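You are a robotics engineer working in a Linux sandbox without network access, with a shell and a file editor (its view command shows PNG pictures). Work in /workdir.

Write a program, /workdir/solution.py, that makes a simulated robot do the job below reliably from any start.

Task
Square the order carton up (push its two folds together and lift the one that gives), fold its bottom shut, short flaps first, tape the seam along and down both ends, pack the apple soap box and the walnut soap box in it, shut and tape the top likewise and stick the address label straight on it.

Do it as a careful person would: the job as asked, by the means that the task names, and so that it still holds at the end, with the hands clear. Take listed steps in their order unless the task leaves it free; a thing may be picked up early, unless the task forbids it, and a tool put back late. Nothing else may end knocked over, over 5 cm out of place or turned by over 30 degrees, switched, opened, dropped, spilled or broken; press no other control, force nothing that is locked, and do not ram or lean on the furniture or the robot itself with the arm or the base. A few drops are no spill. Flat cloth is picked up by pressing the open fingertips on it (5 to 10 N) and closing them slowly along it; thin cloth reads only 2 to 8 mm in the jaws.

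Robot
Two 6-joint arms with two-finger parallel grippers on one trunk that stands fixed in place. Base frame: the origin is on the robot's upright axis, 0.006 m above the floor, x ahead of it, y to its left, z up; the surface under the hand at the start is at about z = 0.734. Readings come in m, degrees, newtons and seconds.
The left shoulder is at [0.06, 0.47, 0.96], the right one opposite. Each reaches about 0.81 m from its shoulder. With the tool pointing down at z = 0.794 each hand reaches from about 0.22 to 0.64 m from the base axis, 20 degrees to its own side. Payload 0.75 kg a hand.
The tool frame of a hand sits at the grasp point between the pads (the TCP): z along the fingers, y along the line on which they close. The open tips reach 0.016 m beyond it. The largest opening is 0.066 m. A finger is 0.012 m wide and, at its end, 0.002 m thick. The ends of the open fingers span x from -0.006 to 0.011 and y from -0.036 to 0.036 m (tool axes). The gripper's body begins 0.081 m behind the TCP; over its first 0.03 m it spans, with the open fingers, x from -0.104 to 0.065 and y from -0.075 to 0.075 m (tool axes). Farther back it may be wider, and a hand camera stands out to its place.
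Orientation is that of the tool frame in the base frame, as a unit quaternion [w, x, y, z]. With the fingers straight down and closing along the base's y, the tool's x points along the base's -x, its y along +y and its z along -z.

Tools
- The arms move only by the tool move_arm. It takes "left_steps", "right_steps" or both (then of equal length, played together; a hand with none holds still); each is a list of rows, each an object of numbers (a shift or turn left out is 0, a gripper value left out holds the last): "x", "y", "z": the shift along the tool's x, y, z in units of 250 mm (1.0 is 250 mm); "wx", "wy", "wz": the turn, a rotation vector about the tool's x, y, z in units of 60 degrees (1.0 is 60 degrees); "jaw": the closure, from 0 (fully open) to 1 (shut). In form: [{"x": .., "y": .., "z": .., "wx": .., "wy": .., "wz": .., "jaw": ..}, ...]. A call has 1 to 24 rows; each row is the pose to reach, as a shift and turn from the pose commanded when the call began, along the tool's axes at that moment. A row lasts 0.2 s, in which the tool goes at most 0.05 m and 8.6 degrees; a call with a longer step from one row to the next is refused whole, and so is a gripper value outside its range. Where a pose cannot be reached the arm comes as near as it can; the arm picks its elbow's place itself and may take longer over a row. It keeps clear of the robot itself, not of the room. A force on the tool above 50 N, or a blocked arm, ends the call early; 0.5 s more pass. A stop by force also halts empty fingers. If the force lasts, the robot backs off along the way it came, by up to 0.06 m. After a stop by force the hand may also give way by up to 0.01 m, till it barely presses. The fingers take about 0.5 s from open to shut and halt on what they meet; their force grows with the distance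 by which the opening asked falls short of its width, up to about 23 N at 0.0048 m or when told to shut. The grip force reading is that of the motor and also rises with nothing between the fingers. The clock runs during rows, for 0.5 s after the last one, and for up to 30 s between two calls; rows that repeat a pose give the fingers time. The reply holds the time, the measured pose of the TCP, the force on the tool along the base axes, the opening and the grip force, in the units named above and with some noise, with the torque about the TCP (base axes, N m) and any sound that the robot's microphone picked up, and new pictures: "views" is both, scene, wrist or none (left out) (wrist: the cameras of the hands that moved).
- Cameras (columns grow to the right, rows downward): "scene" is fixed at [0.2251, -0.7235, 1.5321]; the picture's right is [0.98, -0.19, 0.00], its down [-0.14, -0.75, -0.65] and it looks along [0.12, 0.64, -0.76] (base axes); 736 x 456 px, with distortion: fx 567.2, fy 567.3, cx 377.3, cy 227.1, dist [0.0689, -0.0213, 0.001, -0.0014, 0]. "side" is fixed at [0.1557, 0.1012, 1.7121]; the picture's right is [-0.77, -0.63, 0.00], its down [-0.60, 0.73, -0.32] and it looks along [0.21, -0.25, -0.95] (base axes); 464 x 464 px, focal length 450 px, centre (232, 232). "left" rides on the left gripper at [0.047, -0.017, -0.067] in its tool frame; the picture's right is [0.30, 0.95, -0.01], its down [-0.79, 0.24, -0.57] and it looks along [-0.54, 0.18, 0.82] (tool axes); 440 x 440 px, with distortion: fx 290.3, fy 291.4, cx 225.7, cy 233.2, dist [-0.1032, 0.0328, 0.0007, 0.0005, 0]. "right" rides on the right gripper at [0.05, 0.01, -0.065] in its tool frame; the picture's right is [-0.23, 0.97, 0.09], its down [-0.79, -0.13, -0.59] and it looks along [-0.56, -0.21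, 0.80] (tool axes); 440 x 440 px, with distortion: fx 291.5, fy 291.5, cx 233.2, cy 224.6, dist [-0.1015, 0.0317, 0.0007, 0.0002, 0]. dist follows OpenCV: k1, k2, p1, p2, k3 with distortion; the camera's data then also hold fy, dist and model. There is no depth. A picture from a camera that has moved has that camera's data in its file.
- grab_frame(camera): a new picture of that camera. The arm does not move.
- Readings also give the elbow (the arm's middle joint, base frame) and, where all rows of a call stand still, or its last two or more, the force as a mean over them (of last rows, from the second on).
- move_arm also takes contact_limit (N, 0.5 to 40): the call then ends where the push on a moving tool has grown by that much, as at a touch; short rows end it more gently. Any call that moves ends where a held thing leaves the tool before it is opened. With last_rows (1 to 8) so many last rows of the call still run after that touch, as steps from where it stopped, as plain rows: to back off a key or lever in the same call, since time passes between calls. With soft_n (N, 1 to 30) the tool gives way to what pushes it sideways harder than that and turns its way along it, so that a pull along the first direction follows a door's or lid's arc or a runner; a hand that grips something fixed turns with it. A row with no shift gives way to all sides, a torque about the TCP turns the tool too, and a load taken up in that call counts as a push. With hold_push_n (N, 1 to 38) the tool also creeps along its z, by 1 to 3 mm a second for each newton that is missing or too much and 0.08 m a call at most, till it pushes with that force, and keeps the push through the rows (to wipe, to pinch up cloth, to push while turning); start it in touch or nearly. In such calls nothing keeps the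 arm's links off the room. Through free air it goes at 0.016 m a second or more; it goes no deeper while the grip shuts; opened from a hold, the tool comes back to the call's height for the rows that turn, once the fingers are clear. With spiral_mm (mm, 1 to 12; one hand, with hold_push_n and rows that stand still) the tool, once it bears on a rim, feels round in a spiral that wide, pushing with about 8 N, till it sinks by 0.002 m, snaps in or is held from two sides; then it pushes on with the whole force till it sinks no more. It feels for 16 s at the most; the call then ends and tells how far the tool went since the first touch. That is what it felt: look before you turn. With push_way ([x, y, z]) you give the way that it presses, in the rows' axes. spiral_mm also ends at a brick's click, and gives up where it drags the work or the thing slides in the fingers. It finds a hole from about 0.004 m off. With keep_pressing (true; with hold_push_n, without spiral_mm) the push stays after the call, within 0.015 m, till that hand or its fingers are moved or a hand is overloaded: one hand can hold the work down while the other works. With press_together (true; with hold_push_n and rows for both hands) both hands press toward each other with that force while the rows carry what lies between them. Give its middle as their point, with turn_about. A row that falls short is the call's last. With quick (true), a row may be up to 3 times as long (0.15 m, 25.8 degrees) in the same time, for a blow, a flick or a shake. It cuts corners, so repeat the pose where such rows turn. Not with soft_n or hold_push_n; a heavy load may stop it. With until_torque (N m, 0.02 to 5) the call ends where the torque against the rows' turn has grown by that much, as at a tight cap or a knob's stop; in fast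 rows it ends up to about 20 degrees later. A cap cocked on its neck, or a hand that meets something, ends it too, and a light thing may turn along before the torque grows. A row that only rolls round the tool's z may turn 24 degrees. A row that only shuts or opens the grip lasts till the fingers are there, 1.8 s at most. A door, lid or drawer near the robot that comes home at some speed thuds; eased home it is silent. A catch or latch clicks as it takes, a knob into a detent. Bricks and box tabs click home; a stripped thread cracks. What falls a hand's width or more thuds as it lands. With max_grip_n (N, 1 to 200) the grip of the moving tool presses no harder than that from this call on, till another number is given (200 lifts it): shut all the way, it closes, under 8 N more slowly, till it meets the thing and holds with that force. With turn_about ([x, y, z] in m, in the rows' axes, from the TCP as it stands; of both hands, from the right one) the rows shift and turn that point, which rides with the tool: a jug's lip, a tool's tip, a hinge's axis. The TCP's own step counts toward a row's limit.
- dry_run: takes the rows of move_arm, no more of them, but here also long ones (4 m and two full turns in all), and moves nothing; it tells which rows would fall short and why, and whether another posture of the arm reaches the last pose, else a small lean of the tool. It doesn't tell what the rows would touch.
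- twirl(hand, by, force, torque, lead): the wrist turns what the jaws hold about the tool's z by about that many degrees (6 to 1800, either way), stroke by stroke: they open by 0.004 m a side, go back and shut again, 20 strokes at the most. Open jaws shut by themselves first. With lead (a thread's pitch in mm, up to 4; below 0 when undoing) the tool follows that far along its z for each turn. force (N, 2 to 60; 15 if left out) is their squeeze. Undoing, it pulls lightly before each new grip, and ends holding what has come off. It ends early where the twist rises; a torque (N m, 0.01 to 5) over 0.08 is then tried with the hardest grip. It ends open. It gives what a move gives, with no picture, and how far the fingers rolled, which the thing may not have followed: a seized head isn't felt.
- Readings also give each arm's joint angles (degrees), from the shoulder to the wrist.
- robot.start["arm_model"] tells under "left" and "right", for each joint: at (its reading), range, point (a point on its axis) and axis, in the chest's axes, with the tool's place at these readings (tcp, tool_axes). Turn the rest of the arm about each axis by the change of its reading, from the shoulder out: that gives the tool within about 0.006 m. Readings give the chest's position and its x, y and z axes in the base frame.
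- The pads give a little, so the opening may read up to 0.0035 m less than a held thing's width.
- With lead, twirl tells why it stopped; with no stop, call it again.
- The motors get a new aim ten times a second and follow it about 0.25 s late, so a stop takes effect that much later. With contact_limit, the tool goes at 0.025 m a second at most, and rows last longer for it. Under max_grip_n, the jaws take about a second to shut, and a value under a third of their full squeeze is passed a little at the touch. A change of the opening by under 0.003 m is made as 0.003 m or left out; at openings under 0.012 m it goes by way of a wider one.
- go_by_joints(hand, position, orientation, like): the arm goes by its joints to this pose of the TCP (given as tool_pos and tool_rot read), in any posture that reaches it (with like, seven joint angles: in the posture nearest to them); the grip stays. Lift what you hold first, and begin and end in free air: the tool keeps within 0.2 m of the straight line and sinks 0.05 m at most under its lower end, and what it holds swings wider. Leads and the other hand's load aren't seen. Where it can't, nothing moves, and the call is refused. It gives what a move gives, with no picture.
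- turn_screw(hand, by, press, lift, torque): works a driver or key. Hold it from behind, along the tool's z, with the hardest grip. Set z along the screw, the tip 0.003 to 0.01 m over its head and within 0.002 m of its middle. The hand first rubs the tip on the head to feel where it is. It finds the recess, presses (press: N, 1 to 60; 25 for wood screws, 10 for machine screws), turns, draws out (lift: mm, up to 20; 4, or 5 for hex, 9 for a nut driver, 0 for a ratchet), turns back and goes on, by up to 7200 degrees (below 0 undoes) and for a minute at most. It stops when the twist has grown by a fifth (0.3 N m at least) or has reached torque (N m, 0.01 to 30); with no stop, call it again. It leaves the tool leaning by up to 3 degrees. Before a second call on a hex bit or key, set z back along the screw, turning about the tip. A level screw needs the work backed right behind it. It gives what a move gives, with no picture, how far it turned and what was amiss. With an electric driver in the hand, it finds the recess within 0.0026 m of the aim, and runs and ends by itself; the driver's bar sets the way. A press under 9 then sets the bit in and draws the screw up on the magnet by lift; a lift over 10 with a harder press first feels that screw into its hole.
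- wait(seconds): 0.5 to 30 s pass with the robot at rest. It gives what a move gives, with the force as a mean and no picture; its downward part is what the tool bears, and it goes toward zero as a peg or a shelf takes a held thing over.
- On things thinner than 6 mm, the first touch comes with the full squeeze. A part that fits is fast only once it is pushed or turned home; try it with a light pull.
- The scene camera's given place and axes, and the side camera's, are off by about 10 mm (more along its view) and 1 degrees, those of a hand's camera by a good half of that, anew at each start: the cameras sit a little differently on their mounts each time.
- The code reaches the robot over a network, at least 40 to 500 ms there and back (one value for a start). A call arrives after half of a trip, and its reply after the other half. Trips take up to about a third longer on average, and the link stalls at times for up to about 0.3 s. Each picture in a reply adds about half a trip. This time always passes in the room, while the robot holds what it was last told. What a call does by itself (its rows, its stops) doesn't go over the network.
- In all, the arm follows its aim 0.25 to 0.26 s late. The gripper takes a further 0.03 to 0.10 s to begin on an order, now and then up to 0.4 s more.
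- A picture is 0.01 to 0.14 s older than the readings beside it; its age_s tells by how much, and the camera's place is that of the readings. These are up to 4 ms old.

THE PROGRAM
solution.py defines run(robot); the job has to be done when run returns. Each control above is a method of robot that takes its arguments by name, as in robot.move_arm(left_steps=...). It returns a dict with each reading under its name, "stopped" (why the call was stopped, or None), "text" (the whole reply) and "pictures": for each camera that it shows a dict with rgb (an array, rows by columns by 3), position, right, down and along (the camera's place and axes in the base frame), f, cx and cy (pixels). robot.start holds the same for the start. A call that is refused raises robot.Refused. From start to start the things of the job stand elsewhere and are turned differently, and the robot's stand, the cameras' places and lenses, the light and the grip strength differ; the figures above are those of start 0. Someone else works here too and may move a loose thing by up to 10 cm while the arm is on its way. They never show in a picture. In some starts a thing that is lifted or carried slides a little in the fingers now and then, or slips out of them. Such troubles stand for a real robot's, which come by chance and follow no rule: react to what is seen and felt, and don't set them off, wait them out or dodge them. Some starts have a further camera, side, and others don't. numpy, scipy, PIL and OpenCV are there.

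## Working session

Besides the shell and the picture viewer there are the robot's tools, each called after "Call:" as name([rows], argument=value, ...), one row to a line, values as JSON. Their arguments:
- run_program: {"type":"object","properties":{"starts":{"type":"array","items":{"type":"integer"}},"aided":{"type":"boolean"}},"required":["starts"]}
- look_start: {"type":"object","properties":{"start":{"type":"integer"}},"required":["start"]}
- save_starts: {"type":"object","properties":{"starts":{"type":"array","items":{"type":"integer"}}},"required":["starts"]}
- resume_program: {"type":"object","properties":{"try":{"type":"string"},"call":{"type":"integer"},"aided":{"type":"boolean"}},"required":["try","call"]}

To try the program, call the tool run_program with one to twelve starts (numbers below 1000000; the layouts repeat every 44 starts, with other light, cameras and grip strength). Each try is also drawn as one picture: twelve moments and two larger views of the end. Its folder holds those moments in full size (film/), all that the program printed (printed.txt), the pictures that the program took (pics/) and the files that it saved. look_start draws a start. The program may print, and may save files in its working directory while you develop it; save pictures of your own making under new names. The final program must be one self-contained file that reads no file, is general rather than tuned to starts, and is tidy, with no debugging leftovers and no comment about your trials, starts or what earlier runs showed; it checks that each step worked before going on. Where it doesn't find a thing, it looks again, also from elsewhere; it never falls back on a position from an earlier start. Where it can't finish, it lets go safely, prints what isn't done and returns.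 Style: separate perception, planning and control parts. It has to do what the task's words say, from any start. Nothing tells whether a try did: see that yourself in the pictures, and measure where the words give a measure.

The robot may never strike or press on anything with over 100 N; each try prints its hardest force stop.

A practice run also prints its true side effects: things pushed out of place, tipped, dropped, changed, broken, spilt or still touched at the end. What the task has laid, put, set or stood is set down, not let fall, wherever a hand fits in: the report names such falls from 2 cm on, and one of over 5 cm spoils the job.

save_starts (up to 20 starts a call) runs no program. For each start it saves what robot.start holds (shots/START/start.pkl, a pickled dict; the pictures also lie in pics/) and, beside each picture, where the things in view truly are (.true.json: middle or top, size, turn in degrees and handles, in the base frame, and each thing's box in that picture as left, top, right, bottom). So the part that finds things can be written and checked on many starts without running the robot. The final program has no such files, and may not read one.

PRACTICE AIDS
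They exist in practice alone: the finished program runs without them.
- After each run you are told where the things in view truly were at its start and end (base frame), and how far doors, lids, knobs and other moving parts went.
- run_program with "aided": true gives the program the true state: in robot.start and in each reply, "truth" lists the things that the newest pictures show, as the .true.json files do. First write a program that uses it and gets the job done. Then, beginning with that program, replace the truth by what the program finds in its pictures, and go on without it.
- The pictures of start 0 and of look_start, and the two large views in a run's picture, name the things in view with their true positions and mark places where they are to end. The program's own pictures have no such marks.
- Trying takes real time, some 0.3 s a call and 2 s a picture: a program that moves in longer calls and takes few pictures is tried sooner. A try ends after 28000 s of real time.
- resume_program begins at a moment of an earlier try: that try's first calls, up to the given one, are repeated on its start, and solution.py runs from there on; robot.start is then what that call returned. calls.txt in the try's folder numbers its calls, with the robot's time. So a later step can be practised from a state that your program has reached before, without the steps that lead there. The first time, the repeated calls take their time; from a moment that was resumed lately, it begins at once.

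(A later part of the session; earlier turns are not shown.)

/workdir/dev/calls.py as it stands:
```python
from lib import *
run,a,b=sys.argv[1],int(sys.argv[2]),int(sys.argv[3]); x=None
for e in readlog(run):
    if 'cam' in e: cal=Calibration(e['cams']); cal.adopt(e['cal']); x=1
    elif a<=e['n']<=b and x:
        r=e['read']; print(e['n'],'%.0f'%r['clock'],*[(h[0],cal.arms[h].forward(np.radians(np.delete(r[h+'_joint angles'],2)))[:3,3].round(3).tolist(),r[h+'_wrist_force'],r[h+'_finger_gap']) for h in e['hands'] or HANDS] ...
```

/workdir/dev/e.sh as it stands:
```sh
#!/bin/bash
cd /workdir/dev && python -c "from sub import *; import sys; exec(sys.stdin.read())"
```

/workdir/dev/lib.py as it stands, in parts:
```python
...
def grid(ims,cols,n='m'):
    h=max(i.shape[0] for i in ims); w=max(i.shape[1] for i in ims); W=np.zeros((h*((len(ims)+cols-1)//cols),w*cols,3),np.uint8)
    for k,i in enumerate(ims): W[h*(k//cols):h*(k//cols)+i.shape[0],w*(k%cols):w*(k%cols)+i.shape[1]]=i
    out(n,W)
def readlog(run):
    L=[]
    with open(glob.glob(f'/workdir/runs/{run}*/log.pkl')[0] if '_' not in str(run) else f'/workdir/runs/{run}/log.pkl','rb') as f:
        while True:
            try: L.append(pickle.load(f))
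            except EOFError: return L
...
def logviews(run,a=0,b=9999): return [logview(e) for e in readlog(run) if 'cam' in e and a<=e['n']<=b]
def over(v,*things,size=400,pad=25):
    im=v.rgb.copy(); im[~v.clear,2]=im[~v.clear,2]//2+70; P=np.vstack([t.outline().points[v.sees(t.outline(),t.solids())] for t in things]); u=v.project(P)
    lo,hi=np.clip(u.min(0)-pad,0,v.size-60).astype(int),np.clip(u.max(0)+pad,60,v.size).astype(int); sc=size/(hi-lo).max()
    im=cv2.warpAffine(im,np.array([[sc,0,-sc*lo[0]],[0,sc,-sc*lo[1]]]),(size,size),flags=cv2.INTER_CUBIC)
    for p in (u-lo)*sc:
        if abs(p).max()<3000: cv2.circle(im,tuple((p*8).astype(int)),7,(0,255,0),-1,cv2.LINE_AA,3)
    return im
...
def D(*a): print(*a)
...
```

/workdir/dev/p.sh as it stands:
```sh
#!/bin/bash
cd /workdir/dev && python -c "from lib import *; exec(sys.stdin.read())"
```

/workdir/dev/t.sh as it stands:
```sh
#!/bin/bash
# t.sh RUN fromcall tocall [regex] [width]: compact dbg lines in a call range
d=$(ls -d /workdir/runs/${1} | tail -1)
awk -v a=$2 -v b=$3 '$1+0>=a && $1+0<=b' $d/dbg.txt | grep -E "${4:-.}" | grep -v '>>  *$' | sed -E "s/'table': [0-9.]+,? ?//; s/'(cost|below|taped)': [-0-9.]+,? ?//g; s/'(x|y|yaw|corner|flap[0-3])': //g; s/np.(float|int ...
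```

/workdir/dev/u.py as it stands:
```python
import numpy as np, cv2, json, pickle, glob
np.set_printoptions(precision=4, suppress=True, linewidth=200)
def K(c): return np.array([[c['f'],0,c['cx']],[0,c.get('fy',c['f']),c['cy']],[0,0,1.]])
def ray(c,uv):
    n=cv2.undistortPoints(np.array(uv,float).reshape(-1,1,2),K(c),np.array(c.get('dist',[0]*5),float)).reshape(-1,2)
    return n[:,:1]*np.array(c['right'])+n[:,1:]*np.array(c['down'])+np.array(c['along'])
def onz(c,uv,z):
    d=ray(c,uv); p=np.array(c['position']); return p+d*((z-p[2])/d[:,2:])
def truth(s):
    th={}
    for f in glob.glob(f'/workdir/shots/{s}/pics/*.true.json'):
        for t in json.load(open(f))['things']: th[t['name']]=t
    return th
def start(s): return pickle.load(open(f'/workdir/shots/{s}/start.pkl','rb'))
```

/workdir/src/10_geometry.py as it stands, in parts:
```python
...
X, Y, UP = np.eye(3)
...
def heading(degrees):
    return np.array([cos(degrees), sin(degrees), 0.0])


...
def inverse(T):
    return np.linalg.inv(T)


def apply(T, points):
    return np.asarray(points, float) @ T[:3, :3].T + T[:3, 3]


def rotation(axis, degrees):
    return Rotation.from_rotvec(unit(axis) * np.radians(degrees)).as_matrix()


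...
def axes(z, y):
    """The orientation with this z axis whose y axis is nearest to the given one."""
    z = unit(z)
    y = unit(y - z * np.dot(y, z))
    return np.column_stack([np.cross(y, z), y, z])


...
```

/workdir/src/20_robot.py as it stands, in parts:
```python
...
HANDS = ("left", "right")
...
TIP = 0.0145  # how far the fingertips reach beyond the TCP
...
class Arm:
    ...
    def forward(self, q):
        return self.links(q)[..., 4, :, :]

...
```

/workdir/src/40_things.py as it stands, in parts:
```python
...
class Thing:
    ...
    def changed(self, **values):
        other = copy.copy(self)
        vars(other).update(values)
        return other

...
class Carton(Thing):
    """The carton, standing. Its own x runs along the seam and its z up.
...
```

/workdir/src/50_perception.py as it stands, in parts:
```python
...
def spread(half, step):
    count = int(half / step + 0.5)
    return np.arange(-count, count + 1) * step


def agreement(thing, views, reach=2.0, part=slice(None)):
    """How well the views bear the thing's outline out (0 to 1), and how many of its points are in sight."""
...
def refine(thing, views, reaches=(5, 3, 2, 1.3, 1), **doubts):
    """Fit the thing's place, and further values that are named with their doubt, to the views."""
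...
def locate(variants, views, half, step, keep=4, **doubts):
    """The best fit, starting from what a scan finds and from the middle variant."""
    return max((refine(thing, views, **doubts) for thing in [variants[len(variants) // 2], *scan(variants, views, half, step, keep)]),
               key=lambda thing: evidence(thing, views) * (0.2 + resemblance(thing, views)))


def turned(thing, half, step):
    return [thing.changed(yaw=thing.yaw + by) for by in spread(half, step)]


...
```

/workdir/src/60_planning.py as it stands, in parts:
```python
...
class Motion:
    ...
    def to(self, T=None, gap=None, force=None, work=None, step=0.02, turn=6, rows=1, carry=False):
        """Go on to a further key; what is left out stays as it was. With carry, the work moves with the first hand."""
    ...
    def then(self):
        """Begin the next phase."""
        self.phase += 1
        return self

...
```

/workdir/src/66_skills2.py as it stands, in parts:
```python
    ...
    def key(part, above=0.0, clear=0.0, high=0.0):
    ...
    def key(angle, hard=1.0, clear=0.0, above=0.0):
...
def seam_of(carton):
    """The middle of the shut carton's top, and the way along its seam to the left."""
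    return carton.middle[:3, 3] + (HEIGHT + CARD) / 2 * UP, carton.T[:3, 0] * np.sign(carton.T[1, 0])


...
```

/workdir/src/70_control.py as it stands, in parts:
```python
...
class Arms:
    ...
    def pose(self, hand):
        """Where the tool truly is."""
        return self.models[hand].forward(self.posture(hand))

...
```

```bash
cd /workdir && dev/e.sh <<'EOF'
sub(68,'            D("  station",','            os.environ.get("WHY") and D("  station",')
EOF
grep -n "^import\|^from\|exec(" dev/lib.py | head -5; dev/t.sh 070_start2 300 500 'roller|TROUBLE|held|!|true mid' 110 | head -n 12;  dev/t.sh 070_start21 260 802 'roller|TROUBLE|held|!|true mid|label|packed' 130; cat dev/s.sh
```

```text
1:import os; os.environ["OMP_NUM_THREADS"]=os.environ["OPENBLAS_NUM_THREADS"]="1"
2:import sys,glob; sys.path.insert(0,'/workdir/dev')
3:import pickle,json,time
4:from u import truth,start
5:for f in sorted(glob.glob('/workdir/src/*.py')): exec(compile(open(f).read(),f,'exec'))
365 held -.035 .03 42.49 [array([.65 60 ]) array([.81 17 ]) array([ ])] .125
365 true middle [2 -2 1]
380 ! rip rip
380 roller 1 [-121 7 ] behind .001 pull 1.2
381 roller 2 [-76 -5 17] behind .056 pull 1.2
382 roller 2 [-63 -2 14] behind .043 pull 3.2
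383 roller 2 [-57 -2 13] behind .037 pull 5.2
384 ! stopped in row 1 (right hand): the arm was blocked; the commanded pose is now the measured one snap
384 TROUBLE Trouble(stopped in row 1 (right hand): the arm was blocked; the commanded pose is now the measured
421 TROUBLE Trouble(the carton is not to be seen) [recover track]
468 held -.037 .029 42.179 [array([.65 86 ]) array([.7 18 ]) array([ ])] 1.0
468 true middle [ -2 ]
285 held -.037 .031 41.767 [array([.52 68 ]) array([ 1]) array([.77 10 ])] .283
285 true middle [1 2 1]
302 ! rip rip
302 roller 1 [-115 13 -4] behind -.006 pull 1.2
303 ! rip rip
303 roller 2 [-9 18 -] behind -.011 pull 1.2
314 ! rip rip rip
315 roller 3 [130 3 2] behind -.009 pull 1.2
316 ! rip
316 roller 4 [131 -48 2] behind .004 pull 1.2
317 ! snap
412 packed apple 43.8
447 packed walnut 14.25
530 held -.039 .027 54.458 [array([.55 64 ]) array([ ]) array([ ])] .1807
530 true middle [3 4 -1]
545 ! rip
546 ! rip
546 roller 1 [-118 8 -2] behind -.001 pull 1.2
547 ! rip
547 roller 2 [-92 3 15] behind .072 pull 1.2
548 ! snap
548 roller 2 [9 19 -2] behind -.029 pull 3.2
548 TROUBLE Trouble("the tape doesnt run off in one piece") [shut tape roll]
592 held -.037 .029 42.073 [array([.72 68 ]) array([ ]) array([.46 8 ])] .5713
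592 true middle [2 4 ]
606 ! rip
607 ! rip
607 roller 1 [-115 10 -2] behind -.003 pull 1.2
608 ! rip rip
608 roller 2 [-15 18 -] behind -.005 pull 1.2
618 ! rip rip rip rip
619 roller 3 [126 8 3] behind -.003 pull 1.2
620 ! rip rip
620 roller 4 [129 -40 5] behind .005 pull 1.2
621 roller 4 [130 -40 4] behind .005 pull 1.727
622 ! snap rip
622 roller 4 [129 -43 4] behind .002 pull 2.249
623 ! snap rip snap
657 ===== 14 take the label
659 take the label hand: left bend: 27 swing: -50 roll: 1 1.691
671 ===== 15 lay the label on the carton
671 lay the label on the carton hand: left way: -1 bend: 40 .713
681 see label .451 -.114 -139.9 slope: 51.9 agr [(.32 66) (.68 52) (.78 27)] res .97 err [4 2 2] -2.9
694 ===== 16 press the label on
696 press the label on hand: right lean: 22 toward: -1 roll: 1 .011
717 see label .413 -.099 238.1 agr [(.78 96) (.84 96) (.9 96)] res 1.00 err [-1 5 1] .1
719 TROUBLE Trouble("the label doesnt lie straight on the carton") [press_label]
747 press the label on hand: right lean: 22 toward: -1 roll: 1 .407
768 see label .411 -.103 238.5 agr [(.8 96) (.84 81) (.88 87)] res 1.00 err [-1 4 1] .5
770 TROUBLE Trouble("the label doesnt lie straight on the carton") [press_label]
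779 press the label on hand: right lean: 22 toward: -1 roll: 1 .403
800 see label .41 -.105 238.3 agr [(.79 96) (.82 88) (.92 85)] res 1.00 err [-1 3 1] .3
#!/bin/bash
cd /workdir/dev && python s.py "$@"
```

```bash
cd /workdir && cat dev/s.py; python dev/calls.py 070_start27 318 330 | cut -c1-150; dev/s.sh 070_start27 scene,side 329 330 2 500 0.12 0.46 -0.15 0.94
```

```text
# s.py RUN cams a b cols size [radius] [x y z]: crops of logged views round the carton -> pics/m.png
from lib import *
a=sys.argv; run=a[1] if a[1]!='-' else sorted(glob.glob('/workdir/runs/*'))[-1].split('/')[-1]; cols,size=int(a[5]),int(a[6]); rad=float(a[7]) if len(a)>7 else .25; ims=[]
for e in readlog(run):
    if e.get('cam') in a[2].split(',') and int(a[3])<=e['n']<=int(a[4]):
        im=cv2.imdecode(e['pic']['rgb'],1); p=e['pic']
        if e['cam'] in HANDS: im=cv2.resize(im,(size,size),interpolation=cv2.INTER_AREA)
        else:
            c=np.array(a[8:11],float) if len(a)>8 else np.array([e['things']['carton'][1]['x'],e['things']['carton'][1]['y'],.87])
            d=c-p['position']; z=d@p['along']; u=np.array([d@p['right'],d@p['down']])/z*p['f']+[p['cx'],p['cy']]; r=rad/z*p['f']; sc=size/2/r
            im=cv2.warpAffine(im,np.array([[sc,0,-sc*(u[0]-r)],[0,sc,-sc*(u[1]-r)]]),(size,size),flags=cv2.INTER_CUBIC)
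        cv2.putText(im,'%d'%e['n'],(3,15),0,.5,(255,255,255)); ims.append(im)
grid(ims,cols); print(len(ims))
321 507 ('r', [0.563, -0.193, 1.041], [-8.0, -2.2, -6.6], 0.0217) 
322 508 ('r', [0.561, -0.192, 1.042], [9.7, 4.3, -3.8], 0.0217) 
323 511 ('r', [0.537, -0.17, 1.042], [10.8, -0.7, -4.5], 0.0217) 
324 515 ('r', [0.533, -0.169, 1.102], [2.8, 0.7, -8.0], 0.022) 
325 520 ('r', [0.469, -0.128, 1.09], [17.2, -1.7, -3.3], 0.0259) 
326 521 ('r', [0.466, -0.125, 1.091], [13.6, -6.3, -5.9], 0.0273) 
327 522 ('r', [0.462, -0.121, 1.092], [17.4, -4.8, -3.5], 0.029) 
328 523 ('r', [0.471, -0.131, 1.09], [3.5, -0.4, -2.0], 0.0259) stopped in row 1 (right hand): the arm was blocked; the comm
2
```

View /workdir/pics/m.png

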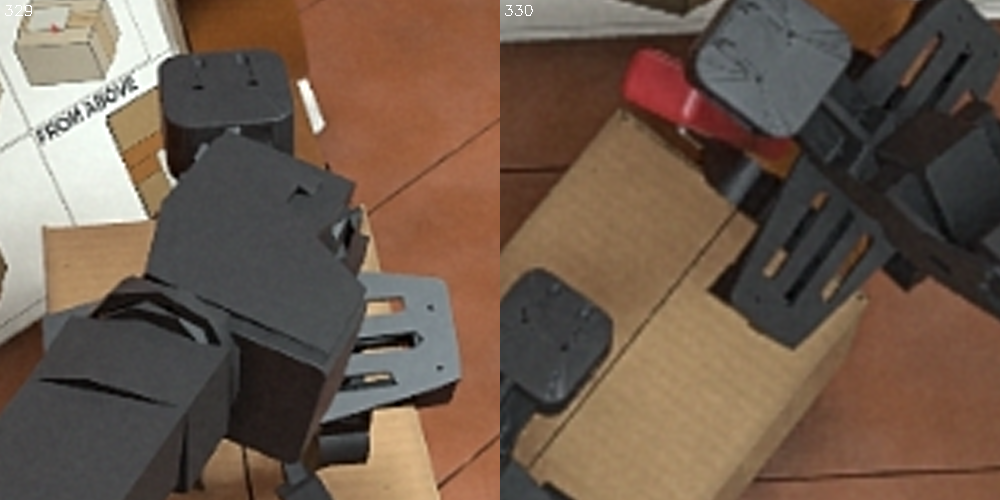

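```bash
cd /workdir && dev/e.sh <<'EOF'
cut(66,'    motion.to(**key(-end, 0, 135, first, 0.7)','    for part in np.arange(1, 9) / 8','''    motion.to(**key(0.005 - end, -0.002, 135, first, 0.5), rows=5).to(**key(0.008 - end, -0.002, 90, first), rows=4)
    motion.to(**key(0.022 - end, -0.001, 90, first), rows=4).then()
    motion.to(**key(0.024 - end, 0, 90, first, 5), rows=5).to(**key(-0.02, 0, 90, 85, 6), step=0.008).then()
''')
sub(66,'Phases: onto the wall; up it; along','Phases: onto the wall; up it and over the edge; along')
EOF
dev/t.sh 070_start21 657 719 'see' 130; dev/p.sh <<'EOF'
for e in readlog('070_start21'):
    if 660<e['n']<720 and e.get('truth') and e['cam']=='scene':
        print(e['n'],[(t['centre'],t['yaw'],t.get('tilt')) for t in e['truth'] if t['name'] in('address label','order carton')])
EOF
dev/s.sh 070_start21 left,right 660 719 4 300
```

```text
659 see carton .426 -.1 138.4 91.5 90.0 90.0 90.0 90.0 agr [(.72 219) (.76 192)] res .70 err [-3 4 ] .4
663 see feeder .61 .053 -85.9 agr [(.81 163) (.82 118) (.53 18)] res .93 err [-3 2 ] .1
674 see carton .426 -.1 138.8 91.2 90.0 90.0 90.0 90.0 agr [(.72 138) (.73 157)] res .57 err [-3 4 ] .8
681 see label .451 -.114 -139.9 slope: 51.9 agr [(.32 66) (.68 52) (.78 27)] res .97 err [4 2 2] -2.9
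684 see carton .427 -.1 138.2 90.7 90.0 90.0 90.0 90.0 agr [(.7 141) (.74 158) (.64 108)] res .58 err [-2 4 ] .2
700 see carton .423 -.095 137.7 89.4 90.0 90.0 90.0 90.0 agr [(.61 189) (.7 157) (.44 48)] res .62 err [-2 4 ] -.3
717 see carton .422 -.101 138.9 90.7 90.0 90.0 90.0 90.0 agr [(.67 218) (.77 147) (.55 159)] res .71 err [-2 4 ] .9
717 see label .413 -.099 238.1 agr [(.78 96) (.84 96) (.9 96)] res 1.00 err [-1 5 1] .1
661 [([0.479, -0.045, 0.783], -42.0, 90), ([0.587, 0.05, 0.806], -86.0, 0)]
673 [([0.479, -0.045, 0.783], -42.0, 90), ([0.447, -0.115, 0.915], -138.0, 52)]
680 [([0.479, -0.045, 0.783], -42.0, 90), ([0.447, -0.115, 0.916], -137.0, 52)]
682 [([0.479, -0.045, 0.783], -42.0, 90), ([0.447, -0.116, 0.916], -137.0, 52)]
698 [([0.477, -0.043, 0.783], -42.0, 90), ([0.417, -0.101, 0.835], -122.0, 0)]
715 [([0.474, -0.046, 0.783], -42.0, 90), ([0.414, -0.104, 0.835], -122.0, 0)]
6
```

View /workdir/pics/m.png

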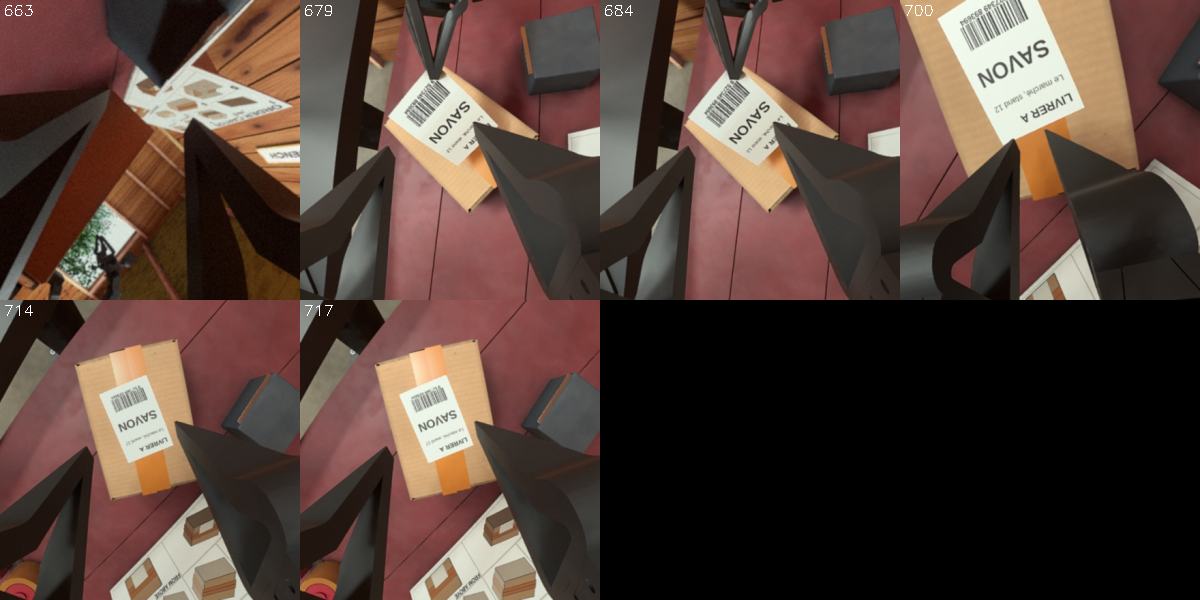

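```bash
cd /workdir && sed -n 6,60p dev/lib.py | cut -c1-260; python dev/calls.py 070_start21 684 695 | cut -c1-150
```

```text
np.set_printoptions(precision=4, suppress=True, linewidth=220)
def out(n,im): cv2.imwrite('/workdir/pics/'+n+'.png',im[:,:,::-1])
def mkview(cam,pic,rd): return View(cam,pic,{h:np.radians(np.delete(rd[h+'_joint angles'],2)) for h in HANDS},{h:rd[h+'_finger_gap'] for h in HANDS})
def dots(v,*sets,sc=2):
    im=cv2.resize(v.rgb,None,fx=sc,fy=sc,interpolation=cv2.INTER_CUBIC); m=cv2.resize((~v.clear).astype(np.uint8),im.shape[1::-1],interpolation=cv2.INTER_NEAREST)>0; im[m,2]=im[m,2]//2+90
    for P,col in zip(sets,((0,255,0),(0,128,255),(255,255,0))):
        for u in v.project(P):
            if abs(u).max()<3000: cv2.circle(im,tuple((((u+.5)*sc-.5)*8).astype(int)),9,col,-1,cv2.LINE_AA,3)
    return im
def grid(ims,cols,n='m'):
    h=max(i.shape[0] for i in ims); w=max(i.shape[1] for i in ims); W=np.zeros((h*((len(ims)+cols-1)//cols),w*cols,3),np.uint8)
    for k,i in enumerate(ims): W[h*(k//cols):h*(k//cols)+i.shape[0],w*(k%cols):w*(k%cols)+i.shape[1]]=i
    out(n,W)
def readlog(run):
    L=[]
    with open(glob.glob(f'/workdir/runs/{run}*/log.pkl')[0] if '_' not in str(run) else f'/workdir/runs/{run}/log.pkl','rb') as f:
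        while True:
            try: L.append(pickle.load(f))
            except EOFError: return L
def logview(e,x=None):
    cal=Calibration(e['cams']); cal.seats=e.get('seats') or cal.seats; cal.adopt(e['cal'] if x is None else x); v=mkview(e['cam'],dict(e['pic'],rgb=cv2.imdecode(e['pic']['rgb'],1)),e['read']); v.n=e['n']
    v.truth={t['name'].replace('order carton ',''):t for t in e['truth'] or []}; v.cal=cal; v.things={}; v.force=e['force']
    for n,(c,d) in e['things'].items(): t=v.things[n]=object.__new__(globals()[c]); vars(t).update(d)
    return cal.prepare(v)
def logviews(run,a=0,b=9999): return [logview(e) for e in readlog(run) if 'cam' in e and a<=e['n']<=b]
def over(v,*things,size=400,pad=25):
    im=v.rgb.copy(); im[~v.clear,2]=im[~v.clear,2]//2+70; P=np.vstack([t.outline().points[v.sees(t.outline(),t.solids())] for t in things]); u=v.project(P)
    lo,hi=np.clip(u.min(0)-pad,0,v.size-60).astype(int),np.clip(u.max(0)+pad,60,v.size).astype(int); sc=size/(hi-lo).max()
    im=cv2.warpAffine(im,np.array([[sc,0,-sc*lo[0]],[0,sc,-sc*lo[1]]]),(size,size),flags=cv2.INTER_CUBIC)
    for p in (u-lo)*sc:
        if abs(p).max()<3000: cv2.circle(im,tuple((p*8).astype(int)),7,(0,255,0),-1,cv2.LINE_AA,3)
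    return im
import types; sys.modules['sol']=sys.modules[__name__]
exec(open('/workdir/dev/why.py').read())
def D(*a): print(*a)
def loadck(p): return pickle.load(open(glob.glob('/workdir/runs/'+p.replace('/','*/ck_')+'.pkl')[0],'rb'))[2]
def state(s,k=None):
    import mock,__main__; __main__.MJob=mock.MJob
    return pickle.load(open(f'/tmp/mock_{s}_{k}.pkl' if k else f'/tmp/fail_{s}.pkl','rb'))
685 1398 ('l', [0.425, -0.071, 0.962], [7.1, -7.0, -2.6], 0.0) 
686 1399 ('l', [0.426, -0.07, 0.96], [7.0, -5.9, -1.4], 0.0) 
687 1400 ('l', [0.426, -0.069, 0.959], [7.0, -6.7, -2.1], 0.0) 
688 1401 ('l', [0.426, -0.068, 0.957], [6.1, -5.4, -2.6], 0.0) 
689 1406 ('l', [0.396, -0.045, 0.866], [1.8, -1.4, 3.2], 0.0) 
690 1408 ('l', [0.395, -0.044, 0.862], [1.4, -1.2, 2.4], 0.0) 
691 1410 ('r', [0.466, -0.132, 0.901], [-4.1, -3.0, 0.9], 0.0395) 
692 1416 ('r', [0.448, -0.118, 0.851], [-0.8, -0.1, 16.5], 0.0395) 
693 1420 ('l', [0.398, -0.006, 0.92], [0.8, 0.0, -4.1], 0.0157) 
694 1422 ('r', [0.45, -0.12, 0.899], [1.4, 1.1, -3.8], 0.0395) 
695 1427 ('l', [0.243, 0.471, 1.002], [0.7, 1.1, 3.2], 0.0157) 
```

```bash
cd /workdir && dev/p.sh <<'EOF'
V=logviews('070_start21',679,681)
class L2(Label):
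    skew=0.
    @property
    def T(s): return super().T@pose(R=rotation(UP,s.skew))
l0=L2(.451,-.114,-139.9,.918).changed(slope=51.9)
l1=refine(l0,V,table=.005,slope=6); l2=refine(l0,V,table=.005,slope=6,skew=5)
for l in (l1,l2): print({k:round(float(v),3) for k,v in vars(l).items()},[np.round(agreement(l,[v],1.),2) for v in V])
cal=V[0].cal
R={e['n']:e['read'] for e in readlog('070_start21') if 'call' in e and 670<e['n']<696}
TT=lambda n:cal.arms['left'].forward(np.radians(np.delete(R[n]['left_joint angles'],2)))
n0=max(n for n in R if n<679)
top=np.array([.426,-.1,.835]); F=pose(top,axes(UP,heading(318)))
for l in (l1,l2):
  for n in (n0,688,689,690):
    T=inverse(F)@TT(n)@inverse(TT(n0))@l.T
    print(n,(apply(T,[(-.038,-.057,0),(.038,-.057,0),(-.038,.057,0),(.038,.057,0)])*1e3).round().tolist(), (apply(inverse(F)@TT(n),(0,0,TIP))*1e3).round())
grid([over(v,l,size=330) for l in (l1,l2) for v in V],3)
EOF
```

```text
{'x': 0.45, 'y': -0.114, 'yaw': -138.994, 'table': 0.918, 'slope': 51.616} [array([ 0.2, 66. ]), array([ 0.47, 53.  ]), array([ 0.56, 28.  ])]
{'x': 0.448, 'y': -0.115, 'yaw': -141.864, 'table': 0.92, 'slope': 51.931, 'skew': 8.181} [array([ 0.69, 68.  ]), array([ 0.56, 53.  ]), array([ 0.61, 30.  ])]
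678 [[-48.0, -3.0, 128.0], [28.0, -13.0, 128.0], [-39.0, 67.0, 38.0], [36.0, 58.0, 38.0]] [-23.  -4. 119.]
688 [[-38.0, -15.0, 124.0], [38.0, -13.0, 123.0], [-40.0, 56.0, 35.0], [36.0, 57.0, 34.0]] [-14. -12. 116.]
689 [[-35.0, -53.0, 33.0], [41.0, -52.0, 33.0], [-36.0, 17.0, -57.0], [40.0, 19.0, -56.0]] [-11. -51.  25.]
690 [[-35.0, -55.0, 29.0], [41.0, -53.0, 30.0], [-36.0, 16.0, -60.0], [40.0, 18.0, -60.0]] [-11. -52.  21.]
678 [[-39.0, -6.0, 133.0], [36.0, -13.0, 125.0], [-43.0, 65.0, 44.0], [32.0, 59.0, 36.0]] [-23.  -4. 119.]
688 [[-29.0, -16.0, 130.0], [46.0, -12.0, 121.0], [-44.0, 54.0, 41.0], [31.0, 58.0, 32.0]] [-14. -12. 116.]
689 [[-27.0, -55.0, 38.0], [49.0, -51.0, 30.0], [-40.0, 15.0, -50.0], [35.0, 19.0, -59.0]] [-11. -51.  25.]
690 [[-26.0, -56.0, 35.0], [49.0, -52.0, 27.0], [-40.0, 14.0, -54.0], [36.0, 18.0, -62.0]] [-11. -52.  21.]
```

View /workdir/pics/m.png

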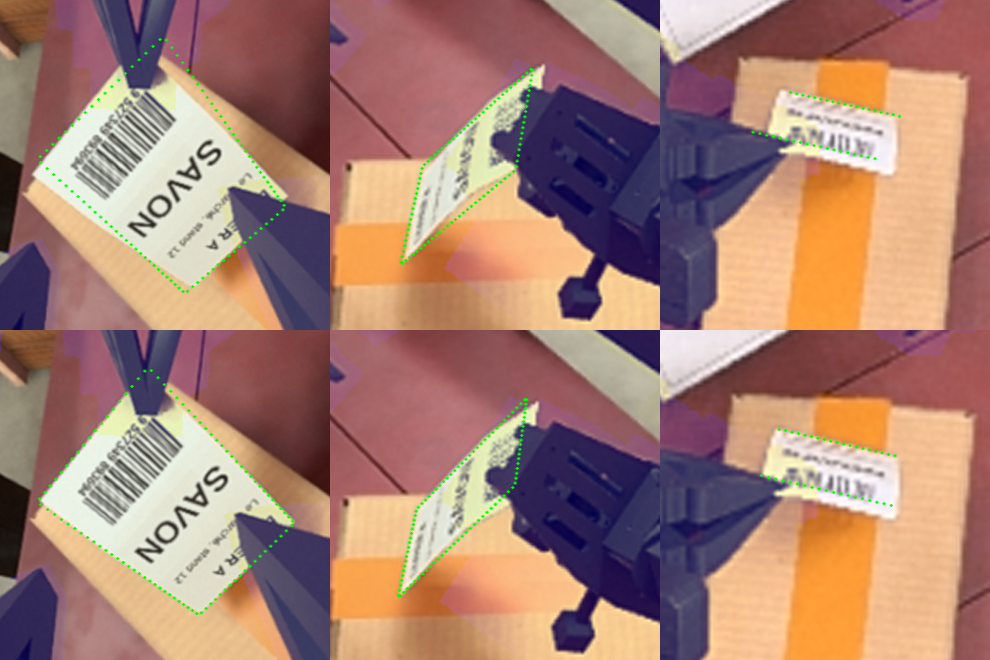

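```bash
cd /workdir && dev/e.sh <<'EOF'
sub(40,'''table is the height of its middle, and it slopes down along its y."""''','''table is the height of its middle; it slopes down along its y, and droops to one side."""''')
sub(40,'length, slope = 0.114, 0.0','length, slope, droop = 0.114, 0.0, 0.0')
sub(40,'pose(R=rotation(X, -self.slope))','pose(R=rotation(X, -self.slope) @ rotation(Y, self.droop))')
sub(85,'''        label = locate(turned(label, 20, 4), views, (0.02, 0.02), 0.005, table=0.005, slope=6)''','''        variants = [variant.changed(droop=droop) for variant in turned(label, 24, 4) for droop in spread(8, 8)]
        label = locate(variants, views, (0.02, 0.02), 0.005, table=0.005, slope=6, droop=6)''')
sub(85,'inverse(label.T @ pose(','inverse(label.changed(droop=0).T @ pose(')
EOF
dev/t.sh 070_start6 258 400 'fold the|see carton|>>|TROUBLE|flaps' 150;  for s in 2 21 27; do dev/t.sh 070_start$s 0 900 'fold the flaps st|^[0-9]+ [0-9]+s flaps' 150; done
```

```text
258 >> lbf=92 lw=87 rbf=93 [.357 -.138 .868] -39.0 90)
265 see carton .408 -.074 141.8 86.9 -1.6 91.1 -.5 97.0 agr [(.58 230) (.57 356)] res .93 err [1 6 -1] .8
287 fold the flaps styles: left: (-1 15 30 .027) right: (-1 30 0 .018) 3.064
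293 see carton .406 -.076 141.4 87.4 1.4 93.9 -.4 96.3 agr [(.7 244) (.67 251) (.41 141) (.39 163)] res .79 err [-2 4 -1] .4
304 >> Ktf=-4 fbf=88 ftf=3 lbf=92 lw=87 rbf=93 [.343 -.191 .868] -26.0 90)
309 see carton .387 -.097 141.1 99.3 54.7 93.7 54.6 94.2 agr [(.22 276) (.16 211) (.12 138) (.08 120)] res .71 err [7 24 -1] -10.9
309 see carton .364 -.111 153.1 100.0 55.1 93.7 51.4 95.6 agr [(.53 251) (.46 221) (.23 105) (.16 103)] res .71 err [-1 4 -1] 1.1
316 see carton .379 -.118 151.2 88.1 56.7 92.8 52.7 102.2 agr [(.28 159) (.53 190) (.68 292)] res .94 err [-2 3 -1] -.8
316 flaps [-2.5 92.822 50 102.17 ]
316 >> fbf=50 lbf=92 lw=88 rbf=93 [.342 -.188 .868] -28.0 90)
316 TROUBLE Trouble(no place to work on the carton) [shut fold bring move_carton find]
318 >> fbf=50 lbf=92 lw=88 rbf=93 [.342 -.188 .868] -28.0 90)
323 see carton .376 -.116 152.3 86.8 -1.2 91.9 49.6 100.1 agr [(.71 192) (.72 329)] res .96 err [-5 6 -1] .3
302 flaps [-.197 95 .112 90 ]
343 flaps [55 95.508 52.5 95.222]
219 flaps [-.957 90 .486 100 ]
263 flaps [50 93.492 60 95.891]
471 flaps [-.036 92.5 1.956 87.5 ]
511 flaps [55 95.209 55 85.894]
241 flaps [-1.04 87.5 1.113 92.5 ]
283 flaps [52.5 88.256 55 96.116]
```

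```bash
cd /workdir && for s in 2 21; do dev/t.sh 070_start$s 0 900 'fold the flaps .*0\.0' 150; done; dev/p.sh <<'EOF'
for run,a,b in (('070_start6',293,302),('070_start27',266,278)):
    V=logviews(run,a-6,a); v=V[-1]; cal=v.cal; L=readlog(run)
    c=[e for e in L if 'cam' in e and e['n']>a+3][0]['things']['carton'][1]; C=Carton(0,0,0,0).changed(**c)
    top,ah=seam_of(C); F=pose(top,axes(UP,np.cross(UP,ah)))
    for e in L:
        if a<e['n']<=b and 'call' in e:
            print(e['n'],round(e['read']['clock'],1),[(apply(inverse(F)@cal.arms[h].forward(np.radians(np.delete(e['read'][h+'_joint angles'],2))),(0,0,TIP))*1e3).round().tolist() for h in HANDS], [e['read'][h+'_finger_gap'] for h in HANDS], e['read']['left_joint angles'] if e['n']==a+4 else '')
EOF
dev/s.sh 070_start6 scene,side,left 290 304 3 330 0.2
```

```text
322 fold the flaps styles: left: (-1 15 30 .027) right: (-1 30 15 .018) 2.193
240 fold the flaps styles: left: (-1 15 30 .027) right: (-1 30 15 .018) 2.122
489 fold the flaps styles: left: (-1 15 30 .027) right: (-1 15 15 .018) 2.304
294 502.5 [[24.0, -73.0, 106.0], [-16.0, 76.0, 107.0]] [0.0339, 0.0335] 
295 503.3 [[28.0, -76.0, 100.0], [-14.0, 78.0, 107.0]] [0.0339, 0.0335] 
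296 504.2 [[29.0, -74.0, 102.0], [-13.0, 76.0, 112.0]] [0.0339, 0.0335] 
297 505.0 [[25.0, -74.0, 107.0], [-15.0, 77.0, 105.0]] [0.0339, 0.0335] [47.4, 26.6, 0.0, 62.3, 14.3, 58.5, 3.8]
298 507.0 [[26.0, -73.0, 55.0], [-14.0, 79.0, 57.0]] [0.0339, 0.0335] 
299 507.9 [[26.0, -74.0, 54.0], [-15.0, 77.0, 57.0]] [0.0339, 0.0335] 
300 508.7 [[26.0, -74.0, 54.0], [-15.0, 78.0, 59.0]] [0.0339, 0.0335] 
301 514.1 [[29.0, -5.0, 2.0], [-10.0, 14.0, 1.0]] [0.0343, 0.0331] 
302 518.8 [[29.0, -5.0, 2.0], [-10.0, 15.0, 0.0]] [0.0343, 0.0331] 
267 425.5 [[33.0, -74.0, 105.0], [-23.0, 76.0, 103.0]] [0.0339, 0.0339] 
268 426.3 [[33.0, -74.0, 103.0], [-20.0, 74.0, 105.0]] [0.0339, 0.0339] 
269 427.1 [[32.0, -76.0, 103.0], [-23.0, 75.0, 104.0]] [0.0339, 0.0339] 
270 427.9 [[32.0, -77.0, 103.0], [-23.0, 75.0, 104.0]] [0.0339, 0.0339] [44.3, 27.7, 0.0, 61.9, 20.4, 60.5, -6.7]
271 430.0 [[32.0, -78.0, 55.0], [-21.0, 76.0, 55.0]] [0.0339, 0.0339] 
272 430.8 [[34.0, -73.0, 52.0], [-22.0, 76.0, 53.0]] [0.0339, 0.0339] 
273 431.7 [[33.0, -78.0, 52.0], [-22.0, 75.0, 53.0]] [0.0339, 0.0339] 
274 432.6 [[31.0, -75.0, 57.0], [-22.0, 75.0, 55.0]] [0.0339, 0.0339] 
275 438.0 [[31.0, -12.0, 10.0], [-21.0, 10.0, 6.0]] [0.0336, 0.0339] 
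276 442.6 [[31.0, -12.0, 10.0], [-21.0, 10.0, 6.0]] [0.0336, 0.0339] 
5
```

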